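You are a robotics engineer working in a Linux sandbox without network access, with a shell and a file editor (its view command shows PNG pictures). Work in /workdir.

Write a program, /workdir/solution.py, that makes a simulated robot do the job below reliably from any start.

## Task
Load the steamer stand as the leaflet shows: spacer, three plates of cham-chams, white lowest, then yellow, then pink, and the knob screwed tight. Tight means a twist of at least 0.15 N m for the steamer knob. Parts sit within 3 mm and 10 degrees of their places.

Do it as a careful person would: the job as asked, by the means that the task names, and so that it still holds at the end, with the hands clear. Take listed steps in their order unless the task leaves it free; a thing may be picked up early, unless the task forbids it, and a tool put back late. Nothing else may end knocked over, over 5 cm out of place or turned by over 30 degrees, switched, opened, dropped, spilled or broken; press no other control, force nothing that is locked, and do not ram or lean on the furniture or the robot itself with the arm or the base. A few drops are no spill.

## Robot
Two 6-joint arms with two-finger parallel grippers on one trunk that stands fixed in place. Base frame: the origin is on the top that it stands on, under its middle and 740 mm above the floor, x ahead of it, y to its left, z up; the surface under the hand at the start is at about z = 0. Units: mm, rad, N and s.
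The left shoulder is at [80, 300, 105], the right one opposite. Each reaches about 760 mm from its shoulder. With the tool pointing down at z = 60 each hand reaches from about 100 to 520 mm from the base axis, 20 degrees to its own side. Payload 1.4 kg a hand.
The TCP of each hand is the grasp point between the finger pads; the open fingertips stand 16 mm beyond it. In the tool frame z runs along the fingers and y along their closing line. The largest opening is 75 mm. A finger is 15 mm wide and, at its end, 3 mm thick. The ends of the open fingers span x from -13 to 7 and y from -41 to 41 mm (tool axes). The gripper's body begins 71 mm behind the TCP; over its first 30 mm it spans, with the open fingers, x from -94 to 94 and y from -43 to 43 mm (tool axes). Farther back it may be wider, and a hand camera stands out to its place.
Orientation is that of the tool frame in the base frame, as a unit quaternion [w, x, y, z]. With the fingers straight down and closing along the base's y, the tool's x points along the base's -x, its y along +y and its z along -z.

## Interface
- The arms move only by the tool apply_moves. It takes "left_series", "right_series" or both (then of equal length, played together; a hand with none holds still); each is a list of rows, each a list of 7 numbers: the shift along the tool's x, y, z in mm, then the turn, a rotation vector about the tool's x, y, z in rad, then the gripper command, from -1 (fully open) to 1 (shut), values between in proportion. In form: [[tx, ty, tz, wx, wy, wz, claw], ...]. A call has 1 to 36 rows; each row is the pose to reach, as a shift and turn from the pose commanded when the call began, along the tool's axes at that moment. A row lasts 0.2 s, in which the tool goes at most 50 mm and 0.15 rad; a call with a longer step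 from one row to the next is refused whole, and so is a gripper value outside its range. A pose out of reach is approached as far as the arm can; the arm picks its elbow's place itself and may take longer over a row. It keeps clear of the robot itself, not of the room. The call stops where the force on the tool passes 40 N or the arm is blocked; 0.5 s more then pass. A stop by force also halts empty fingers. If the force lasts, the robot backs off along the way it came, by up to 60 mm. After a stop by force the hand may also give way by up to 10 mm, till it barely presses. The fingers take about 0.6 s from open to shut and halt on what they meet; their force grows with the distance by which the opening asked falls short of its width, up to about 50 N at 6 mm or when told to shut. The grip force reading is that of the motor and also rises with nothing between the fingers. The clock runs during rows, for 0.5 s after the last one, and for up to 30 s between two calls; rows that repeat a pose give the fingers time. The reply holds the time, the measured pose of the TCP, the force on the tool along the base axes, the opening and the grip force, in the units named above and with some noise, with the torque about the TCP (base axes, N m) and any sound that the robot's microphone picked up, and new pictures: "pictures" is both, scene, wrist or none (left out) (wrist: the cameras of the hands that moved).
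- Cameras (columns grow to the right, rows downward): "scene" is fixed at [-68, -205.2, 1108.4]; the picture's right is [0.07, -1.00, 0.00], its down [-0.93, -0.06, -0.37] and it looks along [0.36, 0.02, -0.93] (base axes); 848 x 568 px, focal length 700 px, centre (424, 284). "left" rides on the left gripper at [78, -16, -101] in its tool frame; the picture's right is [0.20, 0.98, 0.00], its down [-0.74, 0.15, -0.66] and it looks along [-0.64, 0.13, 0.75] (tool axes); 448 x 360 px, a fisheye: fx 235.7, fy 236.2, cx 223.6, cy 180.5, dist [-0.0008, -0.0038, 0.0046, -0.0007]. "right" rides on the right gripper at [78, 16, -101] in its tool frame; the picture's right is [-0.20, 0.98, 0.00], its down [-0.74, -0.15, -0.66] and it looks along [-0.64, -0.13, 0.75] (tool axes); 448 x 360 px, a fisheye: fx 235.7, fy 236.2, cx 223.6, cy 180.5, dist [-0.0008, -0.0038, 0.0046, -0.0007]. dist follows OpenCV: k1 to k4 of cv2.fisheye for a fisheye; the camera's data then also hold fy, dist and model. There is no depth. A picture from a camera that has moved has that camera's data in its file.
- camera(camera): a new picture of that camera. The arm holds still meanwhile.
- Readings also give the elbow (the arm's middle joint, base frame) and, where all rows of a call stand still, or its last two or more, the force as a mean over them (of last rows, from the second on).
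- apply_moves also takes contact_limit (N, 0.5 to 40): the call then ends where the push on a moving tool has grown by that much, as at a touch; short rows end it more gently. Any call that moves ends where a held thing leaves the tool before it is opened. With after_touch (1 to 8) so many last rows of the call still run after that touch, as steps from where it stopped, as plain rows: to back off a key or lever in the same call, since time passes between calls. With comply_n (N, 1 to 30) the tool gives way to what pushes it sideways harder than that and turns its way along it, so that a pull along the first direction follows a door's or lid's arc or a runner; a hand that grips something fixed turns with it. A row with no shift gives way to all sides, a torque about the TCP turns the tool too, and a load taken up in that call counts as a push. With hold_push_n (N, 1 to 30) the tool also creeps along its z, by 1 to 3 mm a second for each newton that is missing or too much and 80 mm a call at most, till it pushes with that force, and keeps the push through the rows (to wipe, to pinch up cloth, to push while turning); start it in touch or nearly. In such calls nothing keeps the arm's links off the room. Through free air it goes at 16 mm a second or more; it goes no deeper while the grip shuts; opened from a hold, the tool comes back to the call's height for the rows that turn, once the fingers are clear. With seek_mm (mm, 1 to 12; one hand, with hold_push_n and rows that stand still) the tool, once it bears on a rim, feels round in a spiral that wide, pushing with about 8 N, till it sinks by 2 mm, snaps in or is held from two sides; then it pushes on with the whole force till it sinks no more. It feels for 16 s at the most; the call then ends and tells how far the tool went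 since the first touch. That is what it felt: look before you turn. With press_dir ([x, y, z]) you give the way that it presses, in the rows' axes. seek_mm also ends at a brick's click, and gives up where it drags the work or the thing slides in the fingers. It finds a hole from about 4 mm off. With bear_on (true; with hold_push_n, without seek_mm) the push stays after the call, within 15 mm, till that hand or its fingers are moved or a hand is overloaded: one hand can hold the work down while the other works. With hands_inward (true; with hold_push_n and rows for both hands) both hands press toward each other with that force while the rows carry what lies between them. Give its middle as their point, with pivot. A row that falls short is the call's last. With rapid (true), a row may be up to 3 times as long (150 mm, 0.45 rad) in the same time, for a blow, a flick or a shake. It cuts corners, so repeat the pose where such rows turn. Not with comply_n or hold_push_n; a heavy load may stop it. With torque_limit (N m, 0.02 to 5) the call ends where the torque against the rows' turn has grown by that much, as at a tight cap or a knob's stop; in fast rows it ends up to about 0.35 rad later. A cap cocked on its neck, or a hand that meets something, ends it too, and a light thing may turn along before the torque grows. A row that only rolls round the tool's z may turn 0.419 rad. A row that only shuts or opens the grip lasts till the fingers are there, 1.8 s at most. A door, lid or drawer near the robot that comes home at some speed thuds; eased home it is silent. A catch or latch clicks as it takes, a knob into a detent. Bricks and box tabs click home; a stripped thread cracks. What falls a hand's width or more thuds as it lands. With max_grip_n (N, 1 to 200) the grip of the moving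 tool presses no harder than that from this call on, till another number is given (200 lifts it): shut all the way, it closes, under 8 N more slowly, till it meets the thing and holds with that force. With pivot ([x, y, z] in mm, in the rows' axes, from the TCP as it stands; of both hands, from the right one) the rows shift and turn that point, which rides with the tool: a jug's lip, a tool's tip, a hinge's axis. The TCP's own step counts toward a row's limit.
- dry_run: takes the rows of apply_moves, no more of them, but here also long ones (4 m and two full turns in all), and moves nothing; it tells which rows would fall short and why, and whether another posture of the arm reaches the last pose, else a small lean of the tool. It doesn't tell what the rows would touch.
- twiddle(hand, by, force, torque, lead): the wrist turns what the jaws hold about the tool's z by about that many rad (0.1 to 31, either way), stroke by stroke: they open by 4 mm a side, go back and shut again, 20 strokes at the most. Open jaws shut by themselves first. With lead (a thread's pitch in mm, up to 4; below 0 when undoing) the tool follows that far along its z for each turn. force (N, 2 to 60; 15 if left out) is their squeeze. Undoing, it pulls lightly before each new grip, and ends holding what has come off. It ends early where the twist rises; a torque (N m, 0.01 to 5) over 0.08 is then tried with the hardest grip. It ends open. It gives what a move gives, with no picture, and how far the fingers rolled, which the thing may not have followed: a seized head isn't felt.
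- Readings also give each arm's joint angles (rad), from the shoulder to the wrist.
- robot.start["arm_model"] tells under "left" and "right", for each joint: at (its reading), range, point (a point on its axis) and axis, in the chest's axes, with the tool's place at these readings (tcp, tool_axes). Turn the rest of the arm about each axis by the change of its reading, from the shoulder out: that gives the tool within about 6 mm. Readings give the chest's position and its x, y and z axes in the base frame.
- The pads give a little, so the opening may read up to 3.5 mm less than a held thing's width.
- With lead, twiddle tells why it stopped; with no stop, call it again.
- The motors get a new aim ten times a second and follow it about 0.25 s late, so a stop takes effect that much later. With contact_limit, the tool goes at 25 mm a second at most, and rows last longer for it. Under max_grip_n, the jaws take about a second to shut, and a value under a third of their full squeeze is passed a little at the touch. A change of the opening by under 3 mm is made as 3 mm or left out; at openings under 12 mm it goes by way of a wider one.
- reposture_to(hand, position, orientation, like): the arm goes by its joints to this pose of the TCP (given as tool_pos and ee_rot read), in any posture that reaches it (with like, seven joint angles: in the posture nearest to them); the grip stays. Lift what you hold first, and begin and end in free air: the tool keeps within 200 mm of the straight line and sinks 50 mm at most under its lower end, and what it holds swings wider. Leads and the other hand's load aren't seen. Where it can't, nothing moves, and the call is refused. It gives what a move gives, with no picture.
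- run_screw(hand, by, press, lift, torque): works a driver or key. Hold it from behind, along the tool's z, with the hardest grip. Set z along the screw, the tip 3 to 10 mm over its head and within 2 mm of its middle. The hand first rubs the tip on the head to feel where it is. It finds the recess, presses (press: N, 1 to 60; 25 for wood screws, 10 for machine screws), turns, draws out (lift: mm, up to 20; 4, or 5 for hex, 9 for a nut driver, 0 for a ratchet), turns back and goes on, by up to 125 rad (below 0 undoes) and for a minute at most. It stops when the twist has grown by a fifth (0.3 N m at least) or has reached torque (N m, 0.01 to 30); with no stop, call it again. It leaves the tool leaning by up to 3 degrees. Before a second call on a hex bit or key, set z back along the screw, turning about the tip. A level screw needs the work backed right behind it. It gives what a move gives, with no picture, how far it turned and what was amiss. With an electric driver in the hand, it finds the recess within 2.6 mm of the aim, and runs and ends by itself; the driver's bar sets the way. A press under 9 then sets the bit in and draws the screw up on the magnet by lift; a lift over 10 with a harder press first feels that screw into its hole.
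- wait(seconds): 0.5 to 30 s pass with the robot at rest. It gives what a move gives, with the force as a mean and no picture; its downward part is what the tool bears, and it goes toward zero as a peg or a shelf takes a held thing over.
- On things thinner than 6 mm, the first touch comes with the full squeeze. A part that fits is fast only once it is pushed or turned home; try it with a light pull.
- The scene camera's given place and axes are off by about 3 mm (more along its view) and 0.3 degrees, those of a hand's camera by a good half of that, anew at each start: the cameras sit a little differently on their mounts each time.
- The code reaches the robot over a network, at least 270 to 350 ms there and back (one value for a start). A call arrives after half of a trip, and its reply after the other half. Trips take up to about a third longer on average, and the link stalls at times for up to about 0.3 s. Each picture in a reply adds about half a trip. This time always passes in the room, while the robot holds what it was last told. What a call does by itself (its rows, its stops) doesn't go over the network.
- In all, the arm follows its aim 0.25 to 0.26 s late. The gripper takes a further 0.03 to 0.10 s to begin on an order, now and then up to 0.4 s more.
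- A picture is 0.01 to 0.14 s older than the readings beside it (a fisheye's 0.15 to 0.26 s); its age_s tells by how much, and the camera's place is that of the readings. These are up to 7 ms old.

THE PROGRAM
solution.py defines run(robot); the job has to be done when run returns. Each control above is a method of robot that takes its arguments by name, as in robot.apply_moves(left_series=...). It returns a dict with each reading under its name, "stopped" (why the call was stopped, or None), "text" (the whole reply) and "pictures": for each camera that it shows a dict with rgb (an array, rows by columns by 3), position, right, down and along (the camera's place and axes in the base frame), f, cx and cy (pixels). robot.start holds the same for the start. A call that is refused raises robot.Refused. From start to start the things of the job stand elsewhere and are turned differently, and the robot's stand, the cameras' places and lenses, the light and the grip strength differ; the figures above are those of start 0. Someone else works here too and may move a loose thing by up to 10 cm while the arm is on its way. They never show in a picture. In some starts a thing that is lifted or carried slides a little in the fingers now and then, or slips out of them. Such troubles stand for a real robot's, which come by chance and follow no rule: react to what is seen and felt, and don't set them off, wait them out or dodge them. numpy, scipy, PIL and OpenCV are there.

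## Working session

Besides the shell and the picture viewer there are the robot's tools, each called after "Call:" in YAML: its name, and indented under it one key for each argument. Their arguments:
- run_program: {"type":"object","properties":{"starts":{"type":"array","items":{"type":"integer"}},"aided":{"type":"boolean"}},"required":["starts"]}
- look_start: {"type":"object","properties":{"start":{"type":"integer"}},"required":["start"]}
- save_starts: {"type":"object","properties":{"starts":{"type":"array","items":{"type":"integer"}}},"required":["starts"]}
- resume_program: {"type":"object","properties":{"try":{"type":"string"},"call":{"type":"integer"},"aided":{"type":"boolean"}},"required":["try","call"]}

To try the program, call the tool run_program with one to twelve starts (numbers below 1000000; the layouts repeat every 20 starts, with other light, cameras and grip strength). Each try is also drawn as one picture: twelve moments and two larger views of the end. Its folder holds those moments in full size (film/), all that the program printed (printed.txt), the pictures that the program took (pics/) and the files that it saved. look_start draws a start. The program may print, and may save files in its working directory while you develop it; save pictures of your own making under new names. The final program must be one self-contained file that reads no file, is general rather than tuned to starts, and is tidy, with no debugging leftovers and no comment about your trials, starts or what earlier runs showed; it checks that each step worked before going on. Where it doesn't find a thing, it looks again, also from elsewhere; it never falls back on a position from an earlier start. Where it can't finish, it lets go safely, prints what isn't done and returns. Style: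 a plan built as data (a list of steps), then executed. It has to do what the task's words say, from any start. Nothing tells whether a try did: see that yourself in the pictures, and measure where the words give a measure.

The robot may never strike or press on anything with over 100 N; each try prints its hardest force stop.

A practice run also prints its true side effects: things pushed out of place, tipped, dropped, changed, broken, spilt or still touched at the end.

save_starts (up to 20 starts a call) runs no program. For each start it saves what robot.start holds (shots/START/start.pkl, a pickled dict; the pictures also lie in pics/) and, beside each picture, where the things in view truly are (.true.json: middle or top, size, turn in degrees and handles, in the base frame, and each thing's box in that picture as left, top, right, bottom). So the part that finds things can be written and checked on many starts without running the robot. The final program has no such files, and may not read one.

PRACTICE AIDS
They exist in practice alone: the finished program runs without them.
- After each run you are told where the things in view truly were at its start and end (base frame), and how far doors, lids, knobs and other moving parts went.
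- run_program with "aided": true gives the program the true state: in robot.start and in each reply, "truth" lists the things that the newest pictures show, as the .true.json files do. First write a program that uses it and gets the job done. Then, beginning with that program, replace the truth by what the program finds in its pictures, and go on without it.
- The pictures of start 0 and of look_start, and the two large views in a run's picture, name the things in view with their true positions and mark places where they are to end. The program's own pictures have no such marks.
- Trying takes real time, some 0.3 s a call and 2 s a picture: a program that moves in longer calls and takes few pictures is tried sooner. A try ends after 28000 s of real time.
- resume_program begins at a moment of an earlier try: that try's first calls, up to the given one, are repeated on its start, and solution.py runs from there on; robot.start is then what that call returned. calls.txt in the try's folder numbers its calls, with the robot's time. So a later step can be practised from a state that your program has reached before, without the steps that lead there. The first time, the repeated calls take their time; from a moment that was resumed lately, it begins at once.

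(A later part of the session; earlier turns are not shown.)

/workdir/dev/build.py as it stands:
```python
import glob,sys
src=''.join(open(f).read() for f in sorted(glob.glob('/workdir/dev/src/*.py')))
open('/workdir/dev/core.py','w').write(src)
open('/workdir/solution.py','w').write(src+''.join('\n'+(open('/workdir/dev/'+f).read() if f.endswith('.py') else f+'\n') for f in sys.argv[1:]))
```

```bash
cd /workdir/dev; cat src/i_job.py src/z_run.py; cat dbg.py d1.py
```

```text
# ---------------------------------------------------------------- handling things

SQUEEZE = {"sweet": 3.5, "spacer": 30, "plate": 200, "knob": 30}
IN_HAND = {"sweet": loose(2, 2, 0.15, 0.2), "spacer": loose(1, 2, 0.04), "plate": loose(4, 4, 0.1), "knob": loose(1, 2, 0.04)}
POCKETS = upright(POCKET_OUT * flat(QUARTER * np.arange(4)) + (POCKET_FLOOR + SWEET_HALVES[2]) * UP, QUARTER * np.arange(4))
PECKS = np.vstack([np.zeros(3), circle(1.8, 0, 6)[0], circle(3.6, 0, 10)[0]])
THREAD_START, PITCH = 161.0, 1.0
RUNNING_PUSH, TIGHTENING_PUSH, SEATING_TORQUE = 3.0, 14.0, 0.2


class Hands(Scout):
    """Picks things up and sets them down."""

    def __init__(self, room, eyes):
        super().__init__(room, eyes)
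        self.planner = Planner(room, self)

    def glide(self, arm, T, step=8.0):
        if not arm.slide(T, step):
            raise Setback(f"the {arm.side} hand was held up")

    def come_down(self, arm, T):
        self.glide(arm, backed_off(T, 8))
        arm.slide(T, 3, backed_off(T, 8))
        return arm.settle(T, 0.65, 4)

    def take(self, move):
        """Look at the thing once more from just above, grip it and lift it."""
        arm, thing = move.arm, move.thing
        planned, roll = thing.T, thing.roll
        self.use(arm)
        arm.width = LOOKING
        if thing not in self.look_from(arm, backed_off(planned @ move.grasp, RISE)).seen:
            self.find_again(arm, thing)
            arm.travel(backed_off(planned @ move.grasp, RISE))
        turn = wrap(yaw_of(thing.T) - yaw_of(planned), math.pi if thing.kind == "sweet" else QUARTER)
        turn *= thing.kind in ("sweet", "plate")
        if gap(thing.at, planned[:3, 3]) > 6 or abs(turn) > rad(15) or thing.roll != roll:
            raise Setback(f"the {thing} lies otherwise than thought")
        T = upright(thing.at, yaw_of(planned) + turn) @ move.grasp
        arm.grip(move.opening)
        if norm(self.come_down(arm, T)) > 4:
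            raise Setback(f"the hand cannot get down to the {thing}")
        opening = arm.grip(0, SQUEEZE[thing.kind], 8)
        if not move.width - 7 < opening < move.width + 4:
            self.let_go(arm, move.opening)
            raise Setback(f"the grip on the {thing} failed")
        arm.held, arm.hold = thing, inverse(arm.T) @ thing.T
        arm.hold[1, 3] = 0.0
        thing.mark, thing.seat, thing.seats = None, None, []
        self.glide(arm, backed_off(T, RISE))

    def find_again(self, arm, thing):
        """Make sure of a thing that the last picture should have shown."""
        for _ in range(2):
            if thing in self.room.things and any(thing in view.seen for view in self.tour(arm, thing.at, 1, [thing])):
                return
        if thing in self.room.things:
            self.room.things.remove(thing)
        self.last_seen = thing.at
        raise Setback(f"the {thing} is not where it was")

    def inspect(self, arm):
        """Measure how the held thing sits in the fingers."""
        view, thing = self.eyes.look(arm), arm.held
        if arm.opening < GRASPS[thing.kind].width - 8:
            raise Setback(f"the {thing} is no longer in the hand")
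        clear = view if thing.kind == "plate" else view.unmasked().without([self.room.one("stand")], thing.at)
        if fit := FITS[thing.kind](clear, view.tool @ arm.hold, IN_HAND[thing.kind]):
            arm.hold = inverse(view.tool) @ fit.T
        return view

    def let_go(self, arm, opening):
        arm.grip(opening, 200, 3)
        arm.held = None
        arm.slide(backed_off(arm.T, 20), 6)

    def set_down(self, move, goal_in):
        """Lower the held thing to the pose that goal_in(view) gives, let go of it and look at it."""
        arm, thing = move.arm, move.thing
        arm.travel(backed_off(move.goal @ move.grasp, RISE + 2))
        goal, level = goal_in(self.inspect(arm))
        T = goal @ inverse(arm.hold)
        if thing.kind == "sweet":
            got = goal @ move.grasp @ arm.hold
            T = upright(goal[:3, 3], wrap(yaw_of(goal) - yaw_of(got), math.pi)) @ shifted(goal @ move.grasp, -got[:3, 3])
            T = shifted(T, max(15 * abs(got[2, 0]), 6 * thing.askew) * UP)
        T = landing(T, move.width, level)
        self.come_down(arm, T)
        self.let_go(arm, move.width + LETTING_GO)
        return T

    def put_aside(self, move):
        arm, thing, spot = move.arm, move.thing, move.goal[:3, 3]
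        T = self.set_down(move, lambda view: (move.goal, BOARD_TOP * (self.room.off_board(spot) < 0)))
        thing.votes = np.zeros(len(ROLLS))
        self.room.put(thing, upright(spot, yaw_of(move.goal)))
        arm.width = LOOKING
        self.glide(arm, backed_off(T, RISE))
        self.eyes.look(arm)

    def shift(self, thing):
        """Move a thing to an open spot."""
        if not (move := self.planner.relay(thing)):
            raise Setback(f"no way to take hold of the {thing}")
        self.take(move)
        self.put_aside(move)

    def choose(self, candidates, goals, onward):
        """A move that takes one of candidates() straight to a goal; stops on the way are made first."""
        for _ in range(8):
            things, costs = candidates(), {arm: onward(arm) for arm in self.arms}
            if not (move := self.planner.best(things, goals, costs)):
                others = [t for t in self.room.loose() if t not in things]
                self.shift(min(others or things, key=lambda other: min(gap(other.at, t.at) for t in things)))
            elif move.thing.kind == "sweet" and move.thing.mark and not move.thing.askew and self.make_sure_of_roll(move.thing):
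                self.search(move.thing.at)
            elif move.relay:
                self.take(move)
                self.put_aside(move)
            else:
                return move
        raise Setback("no move was found")

    def recover(self):
        """Bring the hands into the clear, put down what they hold and find what is lost."""
        for arm in self.room.arms:
            thing = arm.held
            if thing and arm.grip(0, rows=3) < GRASPS[thing.kind].width - 8:
                self.room.things.remove(thing)
                self.last_seen, arm.held = arm.T[:3, 3], None
            if not arm.held:
                arm.grip(max(arm.opening, 34), 200)
            for _ in range(12):
                if arm.travel_clearance(arm.q)[0] > 4 or not arm.slide(backed_off(arm.T, 15)):
                    break
            if arm.held:
                self.put_aside(self.planner.rid(arm))
        self.search(self.last_seen)


class Job(Hands):
    """The steps of the leaflet. Each goes on from where an earlier attempt left off."""

    def survey(self):
        for arm in self.room.arms:
            if arm.T[2, 3] < 200:
                arm.slide(pose([*arm.T[:2, 3], 215], hand_axes(0, rad(30))), 15)
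        self.find_discs()
        self.find_small_things()

    @property
    def stand(self):
        return self.room.one("stand")

    def sight_stack(self, arm):
        """Measure the stand, or the plate on top of it, with this arm's camera."""
        target = self.room.top or self.stand
        stack = [thing for thing in self.room.things if thing.stacked] + [self.stand]
        for count in (2, 3):
            views = self.tour(arm, target.at + 20 * UP, count, stack, (190, 230, 280))
            if target not in self.room.things:
                break
            if sum(target in view.seen for view in views) >= count - 1:
                return
        raise Setback(f"the {target} is not where it was")

    def make_room(self):
        """Move away what the plates on the stand would cover or cut off."""
        for thing in self.room.loose():
            if thing.kind != "plate" and thing in self.room.things and self.planner.cut_off(thing):
                self.shift(thing)

    def bring_to_rod(self, kind):
        """Take a part and enter the stud in its bore. Returns the arm, and the tool's pose for a height and turn."""
        planner = self.planner

        def candidates():
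            return [thing for thing in self.room.loose(kind) if planner.shaded(thing)] or self.room.loose(kind)

        goals = self.stand.T @ upright(ON_THE_ROD * UP, QUARTER * np.arange(4))
        move = self.choose(candidates, goals, lambda arm: planner.onto_rod(arm, goals, kind))
        arm = move.arm
        if kind == "plate":
            self.sight_stack(arm)
        self.take(move)
        if kind != "plate":
            self.sight_stack(arm)
        yaw = yaw_of(move.goal) + wrap(yaw_of(self.stand.T) - yaw_of(move.goal), QUARTER)
        arm.travel(upright([*self.stand.at[:2], OVER_THE_ROD], yaw) @ move.grasp)
        self.inspect(arm)
        if kind != "plate":
            yaw = yaw_of(arm.T @ arm.hold)
        for peck in PECKS:
            def at(height, turn=0.0, place=self.stand.at + peck):
                return upright([*place[:2], height], yaw + turn) @ inverse(arm.hold)

            self.glide(arm, at(STUD_TOP + 3), 4)
            arm.settle(at(STUD_TOP + 3), 0.5, 6)
            arm.slide(at(STUD_TOP - 11), 2, at(STUD_TOP + 3))
            if self.height(arm) < STUD_TOP - 3:
                return arm, at
        raise Setback(f"the {kind} does not go on the rod")

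    @staticmethod
    def height(arm):
        return (arm.T @ arm.hold)[2, 3]

    def thread(self, kind, count):
        """Slide a spacer or plate down the square rod, turning it until its bore fits."""
        room = self.room
        while len(room.stacked(kind)) < count:
            arm, at = self.bring_to_rod(kind)
            thing, last = arm.held, at(STUD_TOP - 11)
            low, high = swing(arm, at(ROD_TOP), rad(52), arm.opening, [thing])
            sweep = [np.arange(0, end, np.copysign(0.14, end))[1:] for end in sorted((low, high), key=abs) if end]
            for turn in [0, *(rad([6, -6, 12, -12]) if kind == "plate" else []), *np.concatenate([[], *sweep])]:
                arm.slide(at(ROD_TOP - 12, turn), 3, last)
                last = at(ROD_TOP - 12, turn)
                if self.height(arm) < ROD_TOP - 4:
                    break
            else:
                raise Setback(f"the {kind} does not slide down the rod")
            heights = np.arange(ROD_TOP - 12, room.next_seat, -2.0)
            free = arm.clearance(arm.reach(np.array([at(z, turn) for z in heights])), arm.opening + LETTING_GO,
                                 room.stacked("plate"))
            lowest = heights[max(np.argmax(np.r_[free < 1, True]) - 1, 0)]
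            arm.slide(at(lowest, turn), 6, last)
            if self.height(arm) > lowest + 6:
                raise Setback(f"the {kind} sticks on the rod")
            self.stand.mark = Landmark(upright(self.stand.at, yaw_of(arm.T @ arm.hold)))
            self.stand.T = self.stand.mark.T
            room.stack(thing, pose(room.next_seat * UP))
            self.let_go(arm, arm.opening + LETTING_GO + 4)
            self.glide(arm, at(OVER_THE_ROD - 20, turn))
            arm.width = LOOKING
            self.sight_stack(arm)

    def pocket_of(self, thing):
        """The pocket of the top plate in which a cham-cham sits well, else None."""
        seat = inverse(self.room.top.seat) @ thing.seat
        k = gap(POCKETS[:, :3, 3], seat[:3, 3]).argmin()
        well = gap(POCKETS[k, :3, 3], seat[:3, 3]) < 2.4 and abs(wrap(yaw_of(seat) - k * QUARTER, math.pi)) < rad(7)
        return k if well else None

    def fill(self, colour):
        """Lay the four cham-chams of a colour in the top plate's pockets."""
        room, top = self.room, self.room.top
        for _ in range(12):
            amiss = [thing for thing in room.stacked("sweet", colour) if self.pocket_of(thing) is None]
            things = amiss[:1] or room.loose("sweet", colour)
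            if not things:
                return
            others = [thing for thing in room.stacked("sweet", colour) if thing not in things]
            empty = np.array([P for P in POCKETS if all(gap((top.T @ P)[:3, 3], other.at) > 20 for other in others)])
            pockets = np.concatenate([empty, empty @ upright((0, 0, 0), math.pi)])
            move = self.choose(lambda: amiss[:1] or room.loose("sweet", colour), top.T @ pockets,
                               lambda arm: self.planner.into_pockets(arm, top.T @ pockets, things))
            pocket = inverse(top.T) @ move.goal
            self.take(move)

            def goal_in(view):
                plate = view.place(top) if top in view.seen else top.T
                return plate @ pocket, plate[2, 3] + PLATE_TOP

            T = self.set_down(move, goal_in)
            room.stack(move.thing, top.seat @ pocket)
            move.arm.width = LOOKING
            self.glide(move.arm, backed_off(T, RISE))
            if move.thing not in self.eyes.look(move.arm).seen:
                self.find_again(move.arm, move.thing)
        raise Setback(f"the {colour} cham-chams will not sit in their pockets")

    def start_knob(self):
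        """Set the knob on the stud."""
        if not self.room.stacked("knob"):
            arm, at = self.bring_to_rod("knob")
            self.room.stack(arm.held, pose(THREAD_START * UP))
            self.let_go(arm, KNOB_OPENING)
            self.glide(arm, at(OVER_THE_ROD + 10))

    def screw(self):
        """Turn the knob down stroke by stroke. It is tight once the stand, pressed to the table, turns along."""
        knob = self.room.one("knob")
        arm, grasp, low, high = self.planner.strokes(knob)
        self.sight_stack(arm)
        yaw = yaw_of(grasp)

        def at(turn):
            return upright(knob.at, turn) @ grasp

        def twist(end, push, **limit):
            start = wrap(yaw_of(arm.T) - yaw)
            turns = np.r_[[start] * 3, start + (end - start) * eased(2 + int(abs(end - start) / 0.09)), [end] * 3]
            ramp = np.minimum(np.arange(1, len(turns) + 1), np.arange(len(turns))[::-1]) / 3
            return arm.send(arm.reach(at(turns)), push * np.minimum(ramp, 1), **limit)

        arm.width = KNOB_OPENING
        arm.travel(backed_off(at(high), RISE))
        self.come_down(arm, at(high))
        for _ in range(60):
            before, near_the_end = yaw_of(self.stand.T), knob.seat[2, 3] < self.room.next_seat + 1.2
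            if arm.grip(0, 50, 4) < 26:
                raise Setback("the knob is not on the stud")
            if not near_the_end:
                twist(low, RUNNING_PUSH)
            elif not twist(low, TIGHTENING_PUSH, torque_limit=SEATING_TORQUE):
                twist(max(wrap(yaw_of(arm.T) - yaw) - rad(30), low), TIGHTENING_PUSH)
            sunk = PITCH * (high - wrap(yaw_of(arm.T) - yaw)) / (2 * math.pi)
            self.room.stack(knob, pose(max(knob.seat[2, 3] - sunk, self.room.next_seat) * UP))
            arm.grip(KNOB_OPENING, 200, 3)
            twist(high, 0)
            self.eyes.look(arm)
            if abs(wrap(yaw_of(self.stand.T) - before, QUARTER)) > rad(9):
                if near_the_end:
                    return self.glide(arm, backed_off(arm.T, RISE))
                self.room.stack(knob, pose(self.room.next_seat * UP))
            arm.settle(at(high), 0.8, 2)
        raise Stuck("the knob does not get tight")

    def clear_hands(self):
        for arm in self.room.arms:
            arm.width = WIDEST
            arm.park()


# ---------------------------------------------------------------- the plan

Step = namedtuple("Step", "what action arguments")
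ATTEMPTS = 10

PLAN = [Step("find the parts", Job.survey, ()),
        Step("put the spacer on the stand", Job.thread, ("spacer", 1)),
        Step("clear the space round the stand", Job.make_room, ())]
for level, colour in enumerate(COLOURS, 1):
    PLAN += [Step(f"put plate {level} on the stand", Job.thread, ("plate", level)),
             Step(f"lay the {colour} cham-chams in it", Job.fill, (colour,))]
PLAN += [Step("set the knob on the stud", Job.start_knob, ()),
         Step("screw the knob tight", Job.screw, ()),
         Step("take the hands away", Job.clear_hands, ())]


def perform(job, step):
    for attempt in range(ATTEMPTS):
        try:
            if attempt:
                job.recover()
            return step.action(job, *step.arguments)
        except Setback as setback:
            print(f"{step.what}: {setback}")
    raise Stuck("too many setbacks")


def run(robot):
    room = Room()
    room.arms = [Arm(robot, side, room) for side in FOOT]
    job = Job(room, Eyes(room))
    for done, step in enumerate(PLAN):
        try:
            perform(job, step)
        except Stuck as stuck:
            print(f"Giving up ({stuck}). Not done:", "; ".join(step.what for step in PLAN[done:]))
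            return
    print("Done.")
import pickle,time
np.set_printoptions(suppress=True,precision=2,linewidth=200)
VIEWS=[]; TAG=['']
def keep(v,tag,**kw):
    a=v.arm; VIEWS.append(dict(tag=tag,pic=v.lens,side=a.side,state=v.state,opening=a.opening,errors=a.errors.copy(),told_eye=a.told_eye,truth=a.reply.get('truth'),first=a.first_motors,time=a.reply['time'],
        held=a.held and (a.held.kind,a.held.colour,a.hold),things=[(t.kind,t.colour,t.T.copy(),t.seat) for t in a.room.things],**kw)); return v
_look=Arm.look
def _keeping(self):
    import sys; f=sys._getframe(1); names=[]
    while f and len(names)<2:
        if f.f_code.co_name not in ('look','look_from','tour','sweep','<lambda>','<listcomp>'): names.append(f.f_code.co_name)
        f=f.f_back
    return keep(_look(self),TAG[0] or '/'.join(names))
Arm.look=_keeping
def dump(): pickle.dump(VIEWS,open('views.pkl','wb'))
def extra(r): return [x for x in r['text'].split('\n') if not x.startswith(('left_','right_','chest','time','left joints','right joints','truth','pictures'))]
def say(a,tag,T=None):
    r=a.reply; print('%-10s'%tag,'t%.0f'%r['time'],'at',a.T[:3,3],'' if T is None else difference(a.T,T)*[1,1,1,57,57,57],'F',r.get(a.side+'_mean force',r[a.side+'_wrist_force']),'Tz',r[a.side+'_ft_torque'][2],'op',a.opening,r[a.side+'_gripper_force'],*extra(r))
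KIND={'steamer stand':('stand',84),'spacer sleeve':('spacer',12),'steamer plate':('plate',20),'steamer knob':('knob',16)}
def from_truth(t):
    k,h=KIND.get(t['name'],('sweet',0)); return Thing(k,upright(np.array(t['centre'])-h*UP,rad(t['yaw'])),t['name'].split()[0] if k=='sweet' else None)
def truth(a,name,near=None):
    return [(t['centre'],t['yaw'],t.get('tilt')) for t in a.reply.get('truth',[]) if name in t['name'] and (near is None or gap(t['centre'],near)<70)]
class Saver(pickle.Pickler):
    def persistent_id(s,o): return o.__name__ if isinstance(o,type) and globals().get(o.__name__) is o and o.__module__==Room.__module__ else None
class Loader(pickle.Unpickler):
    def persistent_load(s,n): return globals()[n]
import sys,functools,builtins,io,traceback
RESUME=None; STOP=None
LOG=open('log.txt','w')
def log(*a): builtins.print(*a,file=LOG,flush=True)
def print(*a): builtins.print(*a); log('!!',*a)
class Counting:
    def __init__(s,r,n=0): s.r=r; s.n=n; s.start=r.start; s.Refused=r.Refused; s.time=0
    def __getattr__(s,k):
        f=getattr(s.r,k)
        def g(**kw):
            s.n+=1; r=f(**kw); s.time=r.get('time',0)
            if r.get('stopped') or any(w in r['text'] for w in('sound','heard','out of reach')): log('   [%d]'%s.n,*[x[:260] for x in extra(r)])
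            return r
        return g
def near_truth(a,thing,p=None):
    p=thing.at if p is None else p; c=[t for t in a.reply.get('truth',[]) if (t['name'] in KIND or 'cham' in t['name']) and from_truth(t).kind==thing.kind and from_truth(t).colour==thing.colour]
    if not c: return ''
    t=min(c,key=lambda t:norm(from_truth(t).at-p)); return 'TRUE %s y%d t%d'%(from_truth(t).at,t['yaw'],t.get('tilt',0))
def describe(m):
    T=m.goal@m.grasp; P=m.thing.T@m.grasp; f=lambda T:'h%.0f t%.0f b%.0f'%(np.degrees(wrap(math.atan2(-T[0,1],T[1,1])-bearing(m.arm,T[:3,3]))),np.degrees(math.asin(-T[2,0])),np.degrees(math.asin(T[2,1])))
    return '%s %s%s at %s %s %s -> %s %s w%d cost %.1f%s'%(m.arm.side,m.thing,' askew'*bool(m.thing.askew),m.thing.at.round(),(m.thing.votes-m.thing.votes.max()).round() if m.thing.kind=='sweet' else '',f(P),m.goal[:3,3].round(),f(T),m.width,m.cost,' RELAY'*m.relay)
def hook(cls,name,before=None,after=None):
    f=getattr(cls,name)
    @functools.wraps(f)
    def g(s,*a,**k):
        x=before and before(s,*a); r=f(s,*a,**k); after and after(s,x,r,*a); return r
    setattr(cls,name,g)
def stamp(s): r=s.room.arms[0].robot; return '[%d v%d t%d]'%(r.n,len(VIEWS),r.time)
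hook(Hands,'take',lambda s,m:log(stamp(s),'take',describe(m)),lambda s,x,r,m:log('   opening',m.arm.opening,m.arm.reply[m.arm.side+'_gripper_force']))
hook(Hands,'inspect',lambda s,a:a.hold.copy(),lambda s,h,r,a:log('   v%d in hand'%(len(VIEWS)-1),(difference(a.hold,h)*[1,1,1,57,57,57]).round(1),a.opening,'est',(a.T@a.hold)[:3,3].round(),near_truth(a,a.held)))
hook(Hands,'come_down',None,lambda s,x,r,a,T:log('   down',r.round(1)))
hook(Hands,'put_aside',None,lambda s,x,r,m:log('   v%d put'%(len(VIEWS)-1),m.thing.at.round(1),m.thing.votes.round(),near_truth(m.arm,m.thing)))
hook(Job,'sight_stack',None,lambda s,x,r,a:log(stamp(s),'stack',s.stand.at.round(1),'y%.0f'%np.degrees(yaw_of(s.stand.T)),near_truth(a,s.room.top or s.stand)))
_h=Job.height
def _height(a): z=_h(a); log('   height %.1f yaw %.0f'%(z,np.degrees(yaw_of(a.T@a.hold)))); return z
Job.height=staticmethod(_height)
def _seats(s,x,r,v):
    P=[(t,s.room.top) for t in s.room.stacked('sweet') if t in v.seen]; o=[]
    for t,top in P:
        X=inverse(top.seat)@t.seats[-1]; k=gap(POCKETS[:,:3,3],X[:3,3]).argmin(); D=inverse(POCKETS[k])@X; o.append('k%d(%.1f %.1f y%.0f)'%(k,*D[:2,3],np.degrees(wrap(yaw_of(D),math.pi))))
    if o and sys._getframe(4).f_code.co_name in('fill','tour','look_from'): log('   v%d'%(len(VIEWS)-1),'y%.1f'%np.degrees(yaw_of(s.room.top.T)),*o)
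hook(Eyes,'follow_in_pockets',None,_seats)
def _look2(s,x,v,a):
    if sys._getframe(2).f_code.co_name=='screw': k=s.room.one('knob'); log('   v%d knob %.1f stand'%(len(VIEWS)-1,k.seat[2,3]),s.room.one('stand').at.round(1),'y%.1f'%np.degrees(yaw_of(s.room.top.T)),'hand',a.T[:3,3].round(1),s.room.top in v.seen,near_truth(a,s.room.top))
hook(Eyes,'look',None,_look2)
hook(Planner,'strokes',None,lambda s,x,r,k:log('   strokes',r[0].side,'tilt %.0f'%np.degrees(math.asin(-r[1][2,0])),np.degrees(r[2:]).round()))
def save(job,name):
    R=job.room.arms[0].robot; keep_=[(a,a.reply,getattr(a,'cut_short',None)) for a in job.room.arms]; job.views=[]
    for a in job.room.arms: a.robot=None; a.reply={k:v for k,v in a.reply.items() if k!='pictures'}; a.cut_short=None
    try:
        with open(name,'wb') as f: Saver(f).dump(job)
    finally:
        for a,r,c in keep_: a.robot,a.reply,a.cut_short=R,r,c
def pocket_truth(job):
    for r in VIEWS[-1:]:
        T=r['truth'] or []; P=[t for t in T if 'plate' in t['name'] and gap(t['centre'],job.stand.at)<30]
        if P:
            p=max(P,key=lambda t:t['centre'][2]); F=inverse(from_truth(p).T)
            for t in T:
                if 'cham' in t['name'] and gap(t['centre'],p['centre'])<90 and t['centre'][2]>p['centre'][2]-20:
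                    X=F@from_truth(t).T; k=gap(POCKETS[:,:3,3],X[:3,3]).argmin(); D=inverse(POCKETS[k])@X; log('   pocket',k,D[:3,3].round(1),'y%.0f t%d'%(np.degrees(wrap(yaw_of(D),math.pi)),t.get('tilt',0)))
def run(robot):
    robot=Counting(robot); first=0
    if RESUME:
        folder,first,robot.n=RESUME; job=Loader(open('/workdir/runs/%s/state%d.pkl'%(folder,first),'rb')).load()
        for a in job.room.arms: a.robot=robot
        for t in job.room.things: t.seats=getattr(t,'seats',[])
        job.room.found_at=getattr(job.room,'found_at',[t.at for t in job.room.things])
    else:
        room=Room(); room.arms=[Arm(robot,side,room) for side in FOOT]; job=Job(room,Eyes(room))
    try:
        for k,step in list(enumerate(PLAN))[first:STOP]:
            log('==',k,stamp(job),step.what); save(job,'state%d.pkl'%k); perform(job,step)
            if step.action is Job.fill: pocket_truth(job)
        log('== end',stamp(job),'cpu',round(time.process_time())); save(job,'state%d.pkl'%(k+1))
    except Stuck as e: print('STUCK',e)
    except Exception: print(traceback.format_exc()[-900:])
    finally: dump()
```

```bash
cd /workdir/dev; python3 build.py dbg.py d1.py
```

```text
(no output)
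```

Call:
run_program:
  starts: [20,21,22,23]
  aided: true

```text
start 20: the program ran to its end; ended at 1351 s after 570 calls; force stops 0; side effects: none; picture: runs/027_start20/film.png
truly, at the start (base frame, mm): steamer stand middle [359.0, -126.0, 84.0], turned 109.0 degrees; spacer sleeve middle [114.0, -124.0, 12.0], turned -128.0 degrees; steamer plate middle [178.0, 81.0, 20.0], turned -114.0 degrees; white cham-cham middle [430.0, -227.0, 10.0], turned -18.0 degrees; white cham-cham middle [471.0, -519.0, 12.0], turned -85.0 degrees; white cham-cham middle [387.0, -356.0, 22.0], turned -42.0 degrees; white cham-cham middle [265.0, -413.0, 22.0], turned 170.0 degrees; steamer plate middle [247.0, 295.0, 20.0], turned -93.0 degrees; yellow cham-cham middle [258.0, -559.0, 10.0], turned 130.0 degrees; yellow cham-cham middle [225.0, -256.0, 12.0], turned 163.0 degrees; yellow cham-cham middle [208.0, -396.0, 10.0], turned -74.0 degrees; yellow cham-cham middle [199.0, -187.0, 10.0], turned 54.0 degrees; steamer plate middle [552.0, 55.0, 20.0], turned -84.0 degrees; pink cham-cham middle [151.0, -296.0, 10.0], turned -28.0 degrees; pink cham-cham middle [287.0, -279.0, 22.0], turned -88.0 degrees; pink cham-cham middle [367.0, -512.0, 16.0], turned -68.0 degrees
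truly, at the end (base frame, mm): steamer stand middle [361.0, -123.0, 84.0], turned 105.0 degrees; steamer plate middle [178.0, 81.0, 20.0], turned -114.0 degrees; white cham-cham middle [353.0, -79.0, 49.0], turned 100.0 degrees; white cham-cham middle [407.0, -113.0, 48.0], turned 11.0 degrees; white cham-cham middle [394.0, -341.0, 22.0], turned -13.0 degrees; white cham-cham middle [369.0, -168.0, 48.0], turned 99.0 degrees; steamer plate middle [247.0, 295.0, 20.0], turned -93.0 degrees; yellow cham-cham middle [207.0, -523.0, 10.0], turned 15.0 degrees; yellow cham-cham middle [225.0, -255.0, 12.0], turned 163.0 degrees; yellow cham-cham middle [208.0, -396.0, 10.0], turned -74.0 degrees; yellow cham-cham middle [199.0, -187.0, 10.0], turned 54.0 degrees; steamer plate middle [361.0, -123.0, 55.0], turned -80.0 degrees; pink cham-cham middle [151.0, -296.0, 10.0], turned -28.0 degrees; pink cham-cham middle [287.0, -279.0, 22.0], turned -88.0 degrees; pink cham-cham middle [363.0, -444.0, 22.0], turned 165.0 degrees; pink cham-cham middle [508.0, -376.0, 10.0], turned -75.0 degrees
lay the white cham-chams in it: the right hand was held up
lay the white cham-chams in it: the right arm was held up on its way
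lay the white cham-chams in it: the pink cham-cham lies otherwise than thought
lay the white cham-chams in it: the pink cham-cham lies otherwise than thought
lay the white cham-chams in it: the pink cham-cham lies otherwise than thought
lay the white cham-chams in it: the pink cham-cham lies otherwise than thought
lay the white cham-chams in it: the pink cham-cham lies otherwise than thought
lay the white cham-chams in it: the pink cham-cham lies otherwise than thought
lay the white cham-chams in it: the pink cham-cham lies otherwise than thought
lay the white cham-chams in it: the pink cham-cham lies otherwise than thought
STUCK too many setbacks

start 21: the program ran to its end; ended at 313 s after 123 calls; force stops 0; side effects: none; picture: runs/027_start21/film.png
truly, at the start (base frame, mm): steamer stand middle [356.0, 259.0, 84.0], turned -91.0 degrees; spacer sleeve middle [145.0, 312.0, 12.0], turned 127.0 degrees; steamer plate middle [208.0, 446.0, 20.0], turned -67.0 degrees; white cham-cham middle [238.0, 241.0, 10.0], turned -85.0 degrees; white cham-cham middle [382.0, 163.0, 10.0], turned -168.0 degrees; white cham-cham middle [181.0, 198.0, 10.0], turned -115.0 degrees; white cham-cham middle [497.0, 52.0, 15.0], turned 155.0 degrees; steamer plate middle [318.0, 695.0, 20.0], turned 71.0 degrees; yellow cham-cham middle [166.0, 104.0, 10.0], turned -2.0 degrees; yellow cham-cham middle [506.0, -40.0, 10.0], turned 137.0 degrees; yellow cham-cham middle [208.0, -120.0, 10.0], turned -88.0 degrees; yellow cham-cham middle [259.0, 23.0, 22.0], turned 12.0 degrees; steamer plate middle [553.0, 455.0, 20.0], turned -41.0 degrees; pink cham-cham middle [188.0, 45.0, 10.0], turned 149.0 degrees; pink cham-cham middle [410.0, -55.0, 22.0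], turned -48.0 degrees; pink cham-cham middle [414.0, 22.0, 22.0], turned -89.0 degrees
truly, at the end (base frame, mm): steamer stand middle [356.0, 259.0, 84.0], turned -91.0 degrees; spacer sleeve middle [145.0, 312.0, 12.0], turned 127.0 degrees; steamer plate middle [208.0, 446.0, 20.0], turned -67.0 degrees; white cham-cham middle [238.0, 241.0, 10.0], turned -85.0 degrees; white cham-cham middle [382.0, 163.0, 10.0], turned -168.0 degrees; white cham-cham middle [181.0, 198.0, 10.0], turned -115.0 degrees; white cham-cham middle [497.0, 52.0, 15.0], turned 155.0 degrees; steamer plate middle [318.0, 695.0, 20.0], turned 71.0 degrees; yellow cham-cham middle [166.0, 104.0, 10.0], turned -2.0 degrees; yellow cham-cham middle [506.0, -40.0, 10.0], turned 137.0 degrees; yellow cham-cham middle [208.0, -120.0, 10.0], turned -88.0 degrees; yellow cham-cham middle [259.0, 23.0, 22.0], turned 12.0 degrees; steamer plate middle [553.0, 455.0, 20.0], turned -41.0 degrees; pink cham-cham middle [188.0, 45.0, 10.0], turned 149.0 degrees; pink cham-cham middle [410.0, -55.0, 22.0], turned -48.0 degrees; pink cham-cham middle [414.0, 22.0, 22.0], turned -89.0 degrees
put the spacer on the stand: the left arm was held up on its way
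put the spacer on the stand: the left arm was held up on its way
put the spacer on the stand: the left arm was held up on its way
put the spacer on the stand: the left arm was held up on its way
put the spacer on the stand: the left arm was held up on its way
put the spacer on the stand: the left arm was held up on its way
put the spacer on the stand: the left arm was held up on its way
put the spacer on the stand: the left arm was held up on its way
put the spacer on the stand: the left arm was held up on its way
put the spacer on the stand: the left arm was held up on its way
STUCK too many setbacks

start 22: the program ran to its end; ended at 266 s after 97 calls; force stops 0; side effects: none; picture: runs/027_start22/film.png
truly, at the start (base frame, mm): steamer stand middle [343.0, 70.0, 84.0], turned -91.0 degrees; spacer sleeve middle [238.0, 18.0, 12.0], turned 56.0 degrees; steamer plate middle [338.0, 289.0, 20.0], turned -13.0 degrees; white cham-cham middle [498.0, -177.0, 10.0], turned 104.0 degrees; white cham-cham middle [145.0, -31.0, 10.0], turned 27.0 degrees; white cham-cham middle [206.0, -100.0, 10.0], turned 76.0 degrees; white cham-cham middle [294.0, -27.0, 10.0], turned -176.0 degrees; steamer plate middle [418.0, 510.0, 20.0], turned -156.0 degrees; yellow cham-cham middle [506.0, -270.0, 10.0], turned -170.0 degrees; yellow cham-cham middle [289.0, -231.0, 22.0], turned 16.0 degrees; yellow cham-cham middle [169.0, 144.0, 10.0], turned 18.0 degrees; yellow cham-cham middle [346.0, -82.0, 22.0], turned 49.0 degrees; steamer plate middle [577.0, 246.0, 20.0], turned -81.0 degrees; pink cham-cham middle [442.0, -210.0, 22.0], turned -106.0 degrees; pink cham-cham middle [211.0, -296.0, 10.0], turned 17.0 degrees; pink cham-cham middle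 [380.0, -205.0, 22.0], turned -151.0 degrees
truly, at the end (base frame, mm): steamer stand middle [343.0, 70.0, 84.0], turned -91.0 degrees; spacer sleeve middle [343.0, 70.0, 23.0], turned 89.0 degrees; steamer plate middle [338.0, 289.0, 20.0], turned -13.0 degrees; white cham-cham middle [498.0, -177.0, 10.0], turned 104.0 degrees; white cham-cham middle [145.0, -31.0, 10.0], turned 27.0 degrees; white cham-cham middle [206.0, -100.0, 10.0], turned 76.0 degrees; white cham-cham middle [294.0, -27.0, 10.0], turned -176.0 degrees; steamer plate middle [418.0, 510.0, 20.0], turned -156.0 degrees; yellow cham-cham middle [506.0, -270.0, 10.0], turned -170.0 degrees; yellow cham-cham middle [289.0, -231.0, 22.0], turned 16.0 degrees; yellow cham-cham middle [169.0, 144.0, 10.0], turned 18.0 degrees; yellow cham-cham middle [346.0, -82.0, 22.0], turned 49.0 degrees; steamer plate middle [577.0, 246.0, 20.0], turned -81.0 degrees; pink cham-cham middle [442.0, -210.0, 22.0], turned -106.0 degrees; pink cham-cham middle [211.0, -296.0, 10.0], turned 17.0 degrees; pink cham-cham middle [380.0, -205.0, 22.0], turned -151.0 degrees
put plate 1 on the stand: the right arm was held up on its way
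                                                        ~~~~~~~^^^^^^^^^^
  File "solution.py", line 2114, in perform
    job.recover()
    ~~~~~~~~~~~^^
  File "solution.py", line 1900, in recover
    arm.grip(max(arm.opening, 34), 200)
    ~~~~~~~~^^^^^^^^^^^^^^^^^^^^^^^^^^^
  File "solution.py", line 633, in grip
    self.send_aims([self.aim] * rows)
    ~~~~~~~~~~~~~~^^^^^^^^^^^^^^^^^^^
  File "solution.py", line 570, in send_aims
    reply = self.robot.apply_moves(**{f"{self.side}_series": rows}, max_grip_n=self.squeeze, **options)
  File "solution.py", line 2171, in g
    s.n+=1; r=f(**kw); s.time=r.get('time',0)
              ~^^^^^^
           ~~~~~~~~~~~~^^
Refused: -1.0026666666666664 is not a number from -1 to 1

start 23: the program ran to its end; ended at 1366 s after 561 calls; force stops 0; side effects: none; picture: runs/027_start23/film.png
truly, at the start (base frame, mm): steamer stand middle [406.0, 89.0, 84.0], turned -91.0 degrees; spacer sleeve middle [348.0, -40.0, 12.0], turned 124.0 degrees; steamer plate middle [330.0, 280.0, 20.0], turned -86.0 degrees; white cham-cham middle [269.0, -16.0, 10.0], turned -64.0 degrees; white cham-cham middle [194.0, -185.0, 10.0], turned -60.0 degrees; white cham-cham middle [429.0, -77.0, 22.0], turned 52.0 degrees; white cham-cham middle [407.0, -331.0, 12.0], turned -87.0 degrees; steamer plate middle [356.0, 497.0, 20.0], turned 50.0 degrees; yellow cham-cham middle [503.0, -77.0, 10.0], turned -32.0 degrees; yellow cham-cham middle [283.0, -217.0, 22.0], turned 93.0 degrees; yellow cham-cham middle [193.0, -28.0, 10.0], turned 177.0 degrees; yellow cham-cham middle [151.0, -97.0, 10.0], turned 55.0 degrees; steamer plate middle [613.0, 262.0, 20.0], turned 103.0 degrees; pink cham-cham middle [359.0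, -138.0, 22.0], turned 85.0 degrees; pink cham-cham middle [347.0, -200.0, 22.0], turned 153.0 degrees; pink cham-cham middle [497.0, -172.0, 17.0], turned 6.0 degrees
truly, at the end (base frame, mm): steamer stand middle [406.0, 89.0, 84.0], turned -91.0 degrees; steamer plate middle [406.0, 89.0, 95.0], turned -84.0 degrees; steamer plate middle [406.0, 89.0, 55.0], turned 96.0 degrees; yellow cham-cham middle [454.0, 95.0, 88.0], turned 6.0 degrees; yellow cham-cham middle [401.0, 136.0, 88.0], turned 97.0 degrees; yellow cham-cham middle [411.0, 44.0, 89.0], turned 96.0 degrees; yellow cham-cham middle [360.0, 84.0, 88.0], turned -174.0 degrees; steamer plate middle [613.0, 262.0, 20.0], turned 103.0 degrees; pink cham-cham middle [359.0, -138.0, 22.0], turned 85.0 degrees; pink cham-cham middle [347.0, -200.0, 22.0], turned 153.0 degrees; pink cham-cham middle [497.0, -172.0, 17.0], turned 6.0 degrees; pink cham-cham middle [345.0, -276.0, 22.0], turned 156.0 degrees; steamer knob middle [247.0, 158.0, 16.0], turned 22.0 degrees; dough board middle [370.0, -193.0, 6.0], turned -87.0 degrees; steamer leaflet middle [657.0, -106.0, 133.0], turned -93.0 degrees; tin cover middle [403.0, -475.0, 18.0], turned -90.0 degrees
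lay the yellow cham-chams in it: the yellow cham-cham is not where it was
STUCK cannot find the yellow cham-cham
```

```bash
cd /workdir; ls runs/027_start20 | head -30; cat runs/027_start20/log.txt | cut -c1-260
```

```text
calls.txt
film
film.png
log.txt
pics
printed.txt
solution.py
state0.pkl
state1.pkl
state2.pkl
state3.pkl
state4.pkl
views.pkl
== 0 [0 v0 t0] find the parts
== 1 [122 v51 t413] put the spacer on the stand
[122 v51 t413] take right spacer at [ 114. -124.    0.]  h-74 t40 b0 -> [ 359. -125.  150.] h12 t40 b0 w18 cost 2.8
   down [ 0.3 -0.1  0.2]
   opening 17.9 28.0
[134 v54 t447] stack [ 358.7 -125.4   -0.3] y5 TRUE [ 359. -126.    0.] y109 t0
   v54 in hand [ 1.3  0.8 -0.7  1.6  0.3  3.5] 17.8 est [ 355. -126.  186.] TRUE [ 358. -126.  186.] y-82 t1
   height 157.1 yaw 1
   height 149.2 yaw 2
   height 149.6 yaw -6
   height 150.4 yaw -14
   height 150.9 yaw -22
   height 151.1 yaw -30
   height 151.2 yaw -38
   height 151.2 yaw -46
   height 140.4 yaw 10
   height 89.0 yaw 10
[161 v57 t513] stack [ 359.7 -122.6   -0. ] y10 TRUE [ 361. -123.    0.] y105 t0
== 2 [161 v57 t513] clear the space round the stand
== 3 [161 v57 t513] put plate 1 on the stand
[166 v59 t530] stack [ 360.4 -122.7   -0.1] y10 TRUE [ 361. -123.    0.] y105 t0
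[166 v59 t530] take right plate at [551.  55.   0.]  h-29 t45 b0 -> [ 360. -123.  150.] h-21 t45 b0 w18 cost 1.4
   down [-0.2  0.4 -0.6]
   opening 17.8 49.9
   v60 in hand [-0.6 -0.2  0.4  0.4  0.2  0.1] 17.8 est [ 360. -124.  187.] TRUE [ 361. -124.  186.] y-80 t1
   height 155.3 yaw 10
   height 139.3 yaw 10
   height 68.5 yaw 10
[195 v63 t591] stack [ 360.2 -122.     0.1] y10 TRUE [ 361. -123.   35.] y-80 t1
== 4 [195 v63 t591] lay the white cham-chams in it
[195 v63 t591] take right white cham-cham at [ 265. -411.   22.] [  0. -63. -44. -64.] h18 t-8 b0 -> [ 368. -167.   48.] h-103 t-8 b0 w24 cost 0.0
   down [0.  0.4 0.1]
   opening 23.8 6.4
   v64 in hand [-0.3 -0.4 -0.1 -2.4 -4.  -1. ] 23.8 est [ 369. -167.   95.] TRUE [ 369. -168.   95.] y100 t0
   down [-0.1  0.2 -0.5]
[211 v66 t626] take right white cham-cham at [ 430. -225.   10.] [  0. -20. -98. -31.] h-30 t8 b-8 -> [352. -76.  48.] h63 t8 b-8 w24 cost 0.4
   down [0.5 0.4 0.2]
   [220] stopped in row 6 (right hand): the held thing left the tool; the commanded pose is now the measured one
!! lay the white cham-chams in it: the right hand was held up
[232 v70 t678] take right white cham-cham at [ 387. -354.   22.] [  0. -18. -20.  -9.] h-32 t-0 b-8 -> [352. -77.  48.] h62 t-0 b-8 w24 cost 0.4
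   down [-0.3 -0.1  0. ]
   opening 24.5 2.1
   [244] stopped in row 13 (right hand): the held thing left the tool; the commanded pose is now the measured one
!! lay the white cham-chams in it: the right arm was held up on its way
[256 v74 t735] take right white cham-cham at [ 428. -213.   10.] [  0. -16. -21. -18.] h-25 t-0 b-8 -> [352. -77.  48.] h62 t-0 b-8 w24 cost 0.6
   down [-0.3 -0.1  0.1]
   opening 24.2 5.8
   v75 in hand [-0.2 -0.3 -0.2  5.2 -2.4 -0.4] 24.2 est [347. -79.  95.] TRUE [347. -80.  94.] y100 t179
   down [0.4 0.4 0. ]
[274 v77 t774] take right white cham-cham askew at [ 470. -517.   12.] [0. 0. 0. 0.] h-59 t16 b0 -> [ 442. -442.   22.] h81 t16 b0 w24 cost 4.0 RELAY
   down [-0.7  0.5 -0.4]
   opening 23.6 5.8
   v78 in hand [-0.1 -0.2 -1.2  3.8  3.3 -0.8] 23.6 est [ 441. -442.   71.] TRUE [ 441. -444.   69.] y60 t14
   down [ 0.6 -0.   0.3]
   v79 put [ 439.9 -444.6   22. ] [  0. -12.  -6. -11.] TRUE [ 439. -447.   22.] y60 t0
[297 v81 t832] take right white cham-cham at [ 439. -445.   22.] [  0. -14. -14. -31.] h81 t8 b-8 -> [ 406. -114.   49.] h-19 t8 b-8 w24 cost 0.6
   down [-0.1  0.4  0.5]
   opening 24.4 3.6
   v82 in hand [-0.5 -0.3  0.2 -1.2 -2.7  0.8] 24.4 est [ 407. -107.   97.] TRUE [ 407. -108.   96.] y10 t0
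   down [-0.6 -1.  -1.4]
[319 v84 t876] take right pink cham-cham askew at [ 367. -509.   14.] [0. 0. 0. 0.] h-44 t-0 b0 -> [ 364. -442.   22.] h70 t-0 b0 w24 cost 0.2 RELAY
   down [-0.8  0.8 -0.4]
   opening 24.6 3.9
   v85 in hand [-1.3 -0.4 -1.8 -2.6 13.9  0.1] 24.6 est [ 364. -442.   70.] TRUE [ 362. -445.   70.] y46 t27
   down [ 0.5  0.3 -0.3]
   v86 put [ 357.9 -446.2   22. ] [  0.  -2.  -5. -20.] TRUE [ 357. -449.   22.] y44 t0
[339 v87 t916] take right yellow cham-cham at [ 258. -557.   10.] [  0. -41. -29. -41.] h2 t-0 b0 -> [ 208. -520.   10.] h-109 t-0 b0 w24 cost 0.2 RELAY
   down [-0.4 -0.8 -0.1]
   opening 23.8 5.6
   v88 in hand [-0.4 -0.2  0.8  0.3 -2.5  0.7] 23.8 est [ 207. -521.   55.] TRUE [ 206. -523.   56.] y15 t0
   down [-0.3 -0.3  0.1]
   v89 put [ 207.8 -520.    10. ] [  0.  -7.  -4. -20.] TRUE [ 207. -523.   10.] y15 t0
[360 v90 t957] take right pink cham-cham at [ 358. -446.   22.] [  0.  -6. -24. -40.] h-110 t-0 b0 -> [ 364. -442.   22.] h-95 t-0 b0 w24 cost 0.0 RELAY
   down [-0.1  0.  -0.1]
   opening 23.8 6.1
   v91 in hand [ 0.3 -0.3  0.6 -0.8 -0.9  0.7] 23.8 est [ 364. -441.   70.] TRUE [ 364. -444.   71.] y60 t0
   down [ 0.1  0.3 -0.1]
   v92 put [ 363.6 -441.5   22. ] [  0.  -7.  -5. -19.] TRUE [ 363. -444.   22.] y61 t0
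[376 v93 t986] take right pink cham-cham at [ 364. -442.   22.] [  0.  -7.  -5. -19.] h-94 t-0 b0 -> [ 364. -442.   22.] h10 t-0 b0 w24 cost 0.0 RELAY
   down [-0.1  0.1 -0.4]
   opening 23.8 6.3
   v94 in hand [ 0.5 -0.3  0.9  1.1 -1.1  0.4] 23.8 est [ 364. -441.   68.] TRUE [ 363. -443.   69.] y165 t1
   down [-0.1 -0.1 -0.1]
   v95 put [ 363.4 -441.3   22. ] [  0.  -1.  -0. -16.] TRUE [ 363. -444.   22.] y165 t0
[393 v96 t1019] take right pink cham-cham at [ 363. -441.   22.] [  0.  -1.  -0. -16.] h9 t-0 b0 -> [ 364. -442.   22.] h10 t-0 b0 w24 cost 0.0 RELAY
   down [-0.2 -0.2 -0.4]
   opening 23.8 5.7
   v97 in hand [-0.9 -0.4  1.1 -3.6 -2.5  0.3] 23.8 est [ 366. -443.   70.] TRUE [ 366. -445.   71.] y165 t0
   down [ 0.  -0.1  0.3]
   v98 put [ 363.  -441.7   22. ] [ -3.  -4.   0. -14.] TRUE [ 363. -444.   22.] y165 t0
[408 v99 t1045] take right pink cham-cham at [ 363. -442.   22.] [ -3.  -4.   0. -14.] h98 t-24 b0 -> [ 364. -442.   22.] h10 t16 b0 w46 cost 2.6 RELAY
!! lay the white cham-chams in it: the pink cham-cham lies otherwise than thought
[412 v100 t1055] take right pink cham-cham at [ 363. -441.   24.] [  0.  -0.  -1. -30.] h9 t-0 b0 -> [ 364. -442.   22.] h10 t-0 b0 w24 cost 0.0 RELAY
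!! lay the white cham-chams in it: the pink cham-cham lies otherwise than thought
[417 v101 t1065] take right pink cham-cham at [ 363. -442.   22.] [ -1.  -2.   0. -46.] h99 t-24 b0 -> [ 364. -442.   22.] h-5 t16 b0 w46 cost 2.6 RELAY
!! lay the white cham-chams in it: the pink cham-cham lies otherwise than thought
[422 v102 t1076] take right pink cham-cham at [ 363. -442.   24.] [  0.  -0.  -3. -62.] h9 t-0 b0 -> [ 364. -442.   22.] h10 t-0 b0 w24 cost 0.0 RELAY
   down [ 0.2 -0.  -0.4]
   opening 23.8 6.2
   v103 in hand [-0.3 -0.3  0.8 -2.4 -1.3  0.6] 23.8 est [ 364. -443.   69.] TRUE [ 364. -445.   70.] y165 t0
   down [ 0.1 -0.5 -0.7]
   v104 put [ 362.9 -441.7   22. ] [ -1.  -3.   0. -17.] TRUE [ 363. -444.   22.] y165 t0
[438 v105 t1107] take right pink cham-cham at [ 363. -442.   22.] [ -1.  -3.   0. -17.] h99 t-24 b0 -> [ 364. -442.   22.] h10 t16 b0 w46 cost 2.6 RELAY
!! lay the white cham-chams in it: the pink cham-cham lies otherwise than thought
[442 v106 t1116] take right pink cham-cham at [ 363. -442.   24.] [  0.  -3.  -4. -36.] h9 t-0 b0 -> [ 364. -442.   22.] h10 t-0 b0 w24 cost 0.0 RELAY
   down [ 0.   0.1 -0.1]
   opening 23.8 5.6
   v107 in hand [-0.2 -0.4  0.8 -2.4 -1.6  0.2] 23.8 est [ 365. -442.   69.] TRUE [ 364. -444.   70.] y165 t0
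   down [-0.5  0.1 -0.1]
   v108 put [ 364.  -442.1   22. ] [  0.  -4.  -2. -11.] TRUE [ 364. -444.   22.] y165 t0
[462 v109 t1151] take right pink cham-cham at [ 364. -442.   22.] [  0.  -4.  -2. -11.] h10 t-0 b0 -> [ 364. -442.   22.] h-20 t-0 b0 w24 cost 0.0 RELAY
   down [-0.1  0.5 -0.2]
   opening 23.8 5.8
   v110 in hand [-0.4 -0.3  0.3 -9.9 -2.8  0.4] 23.8 est [ 365. -442.   69.] TRUE [ 365. -444.   70.] y135 t0
   down [-0.8  0.2 -1.5]
   v111 put [ 364.6 -442.    22. ] [ -1.  -2.   0. -20.] TRUE [ 365. -444.   22.] y135 t0
[484 v112 t1186] take right pink cham-cham at [ 365. -442.   22.] [ -1.  -2.   0. -20.] h70 t-16 b0 -> [ 364. -442.   22.] h-96 t24 b0 w46 cost 2.7 RELAY
!! lay the white cham-chams in it: the pink cham-cham lies otherwise than thought
[488 v113 t1196] take right pink cham-cham at [ 364. -442.   24.] [  0.  -1.  -9. -36.] h-20 t-0 b0 -> [ 364. -442.   22.] h-65 t-0 b0 w24 cost 0.0 RELAY
   down [-0.2 -0.1 -0.6]
   opening 23.8 6.1
   v114 in hand [-0.4 -0.4  0.6 -5.3 -0.8  0.3] 23.8 est [ 362. -444.   68.] TRUE [ 362. -446.   69.] y90 t0
   down [-0.2  0.  -0.3]
   v115 put [ 364.4 -441.4   22. ] [  0.  -3.  -1. -20.] TRUE [ 364. -444.   22.] y91 t0
[504 v116 t1229] take right pink cham-cham at [ 364. -441.   22.] [  0.  -3.  -1. -20.] h-64 t-0 b0 -> [ 364. -442.   22.] h10 t-0 b0 w24 cost 0.0 RELAY
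   down [ 0.3 -0.1  0.1]
   opening 23.8 5.4
   v117 in hand [ 0.  -0.4  1.   2.  -1.7  0.3] 23.8 est [ 363. -441.   68.] TRUE [ 362. -443.   69.] y165 t1
   down [-0.3  0.3 -0.2]
   v118 put [ 363.  -441.6   22. ] [ -1.  -1.   0. -13.] TRUE [ 363. -444.   22.] y165 t0
[521 v119 t1260] take right pink cham-cham at [ 363. -442.   22.] [ -1.  -1.   0. -13.] h98 t-24 b0 -> [ 364. -442.   22.] h-5 t16 b0 w46 cost 2.6 RELAY
!! lay the white cham-chams in it: the pink cham-cham lies otherwise than thought
[525 v120 t1269] take right pink cham-cham at [ 363. -441.   24.] [  0.  -1.  -6. -32.] h9 t-0 b0 -> [ 364. -442.   22.] h10 t-0 b0 w24 cost 0.0 RELAY
   down [-0.  -0.4  0.2]
   opening 23.8 5.8
   v121 in hand [-0.6 -0.3  0.5  0.7 -1.3  0.8] 23.8 est [ 367. -443.   71.] TRUE [ 366. -445.   72.] y165 t0
   down [ 0.5 -0.3  0.4]
   v122 put [ 362.7 -441.5   22. ] [ -1.  -5.   0. -16.] TRUE [ 363. -444.   22.] y165 t0
[544 v123 t1303] take right pink cham-cham at [ 363. -442.   22.] [ -1.  -5.   0. -16.] h99 t-24 b0 -> [ 364. -442.   22.] h10 t16 b0 w46 cost 2.6 RELAY
!! lay the white cham-chams in it: the pink cham-cham lies otherwise than thought
[548 v124 t1313] take right pink cham-cham at [ 363. -441.   24.] [  0.  -3.  -3. -34.] h9 t-0 b0 -> [ 364. -442.   22.] h10 t-0 b0 w24 cost 0.0 RELAY
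   down [ 0.3 -0.1  0.7]
   opening 23.8 5.5
   v125 in hand [-0.6 -0.2  0.6 -1.6 -1.8  0.6] 23.8 est [ 365. -443.   70.] TRUE [ 365. -445.   70.] y164 t0
   down [ 0.2 -0.   0.2]
   v126 put [ 363.2 -441.8   22. ] [  0.  -3.  -0. -16.] TRUE [ 363. -444.   22.] y165 t0
[568 v127 t1348] take right pink cham-cham at [ 363. -442.   22.] [  0.  -3.  -0. -16.] h9 t-0 b0 -> [ 364. -442.   22.] h10 t-0 b0 w24 cost 0.0 RELAY
!! lay the white cham-chams in it: the pink cham-cham lies otherwise than thought
!! STUCK too many setbacks
```

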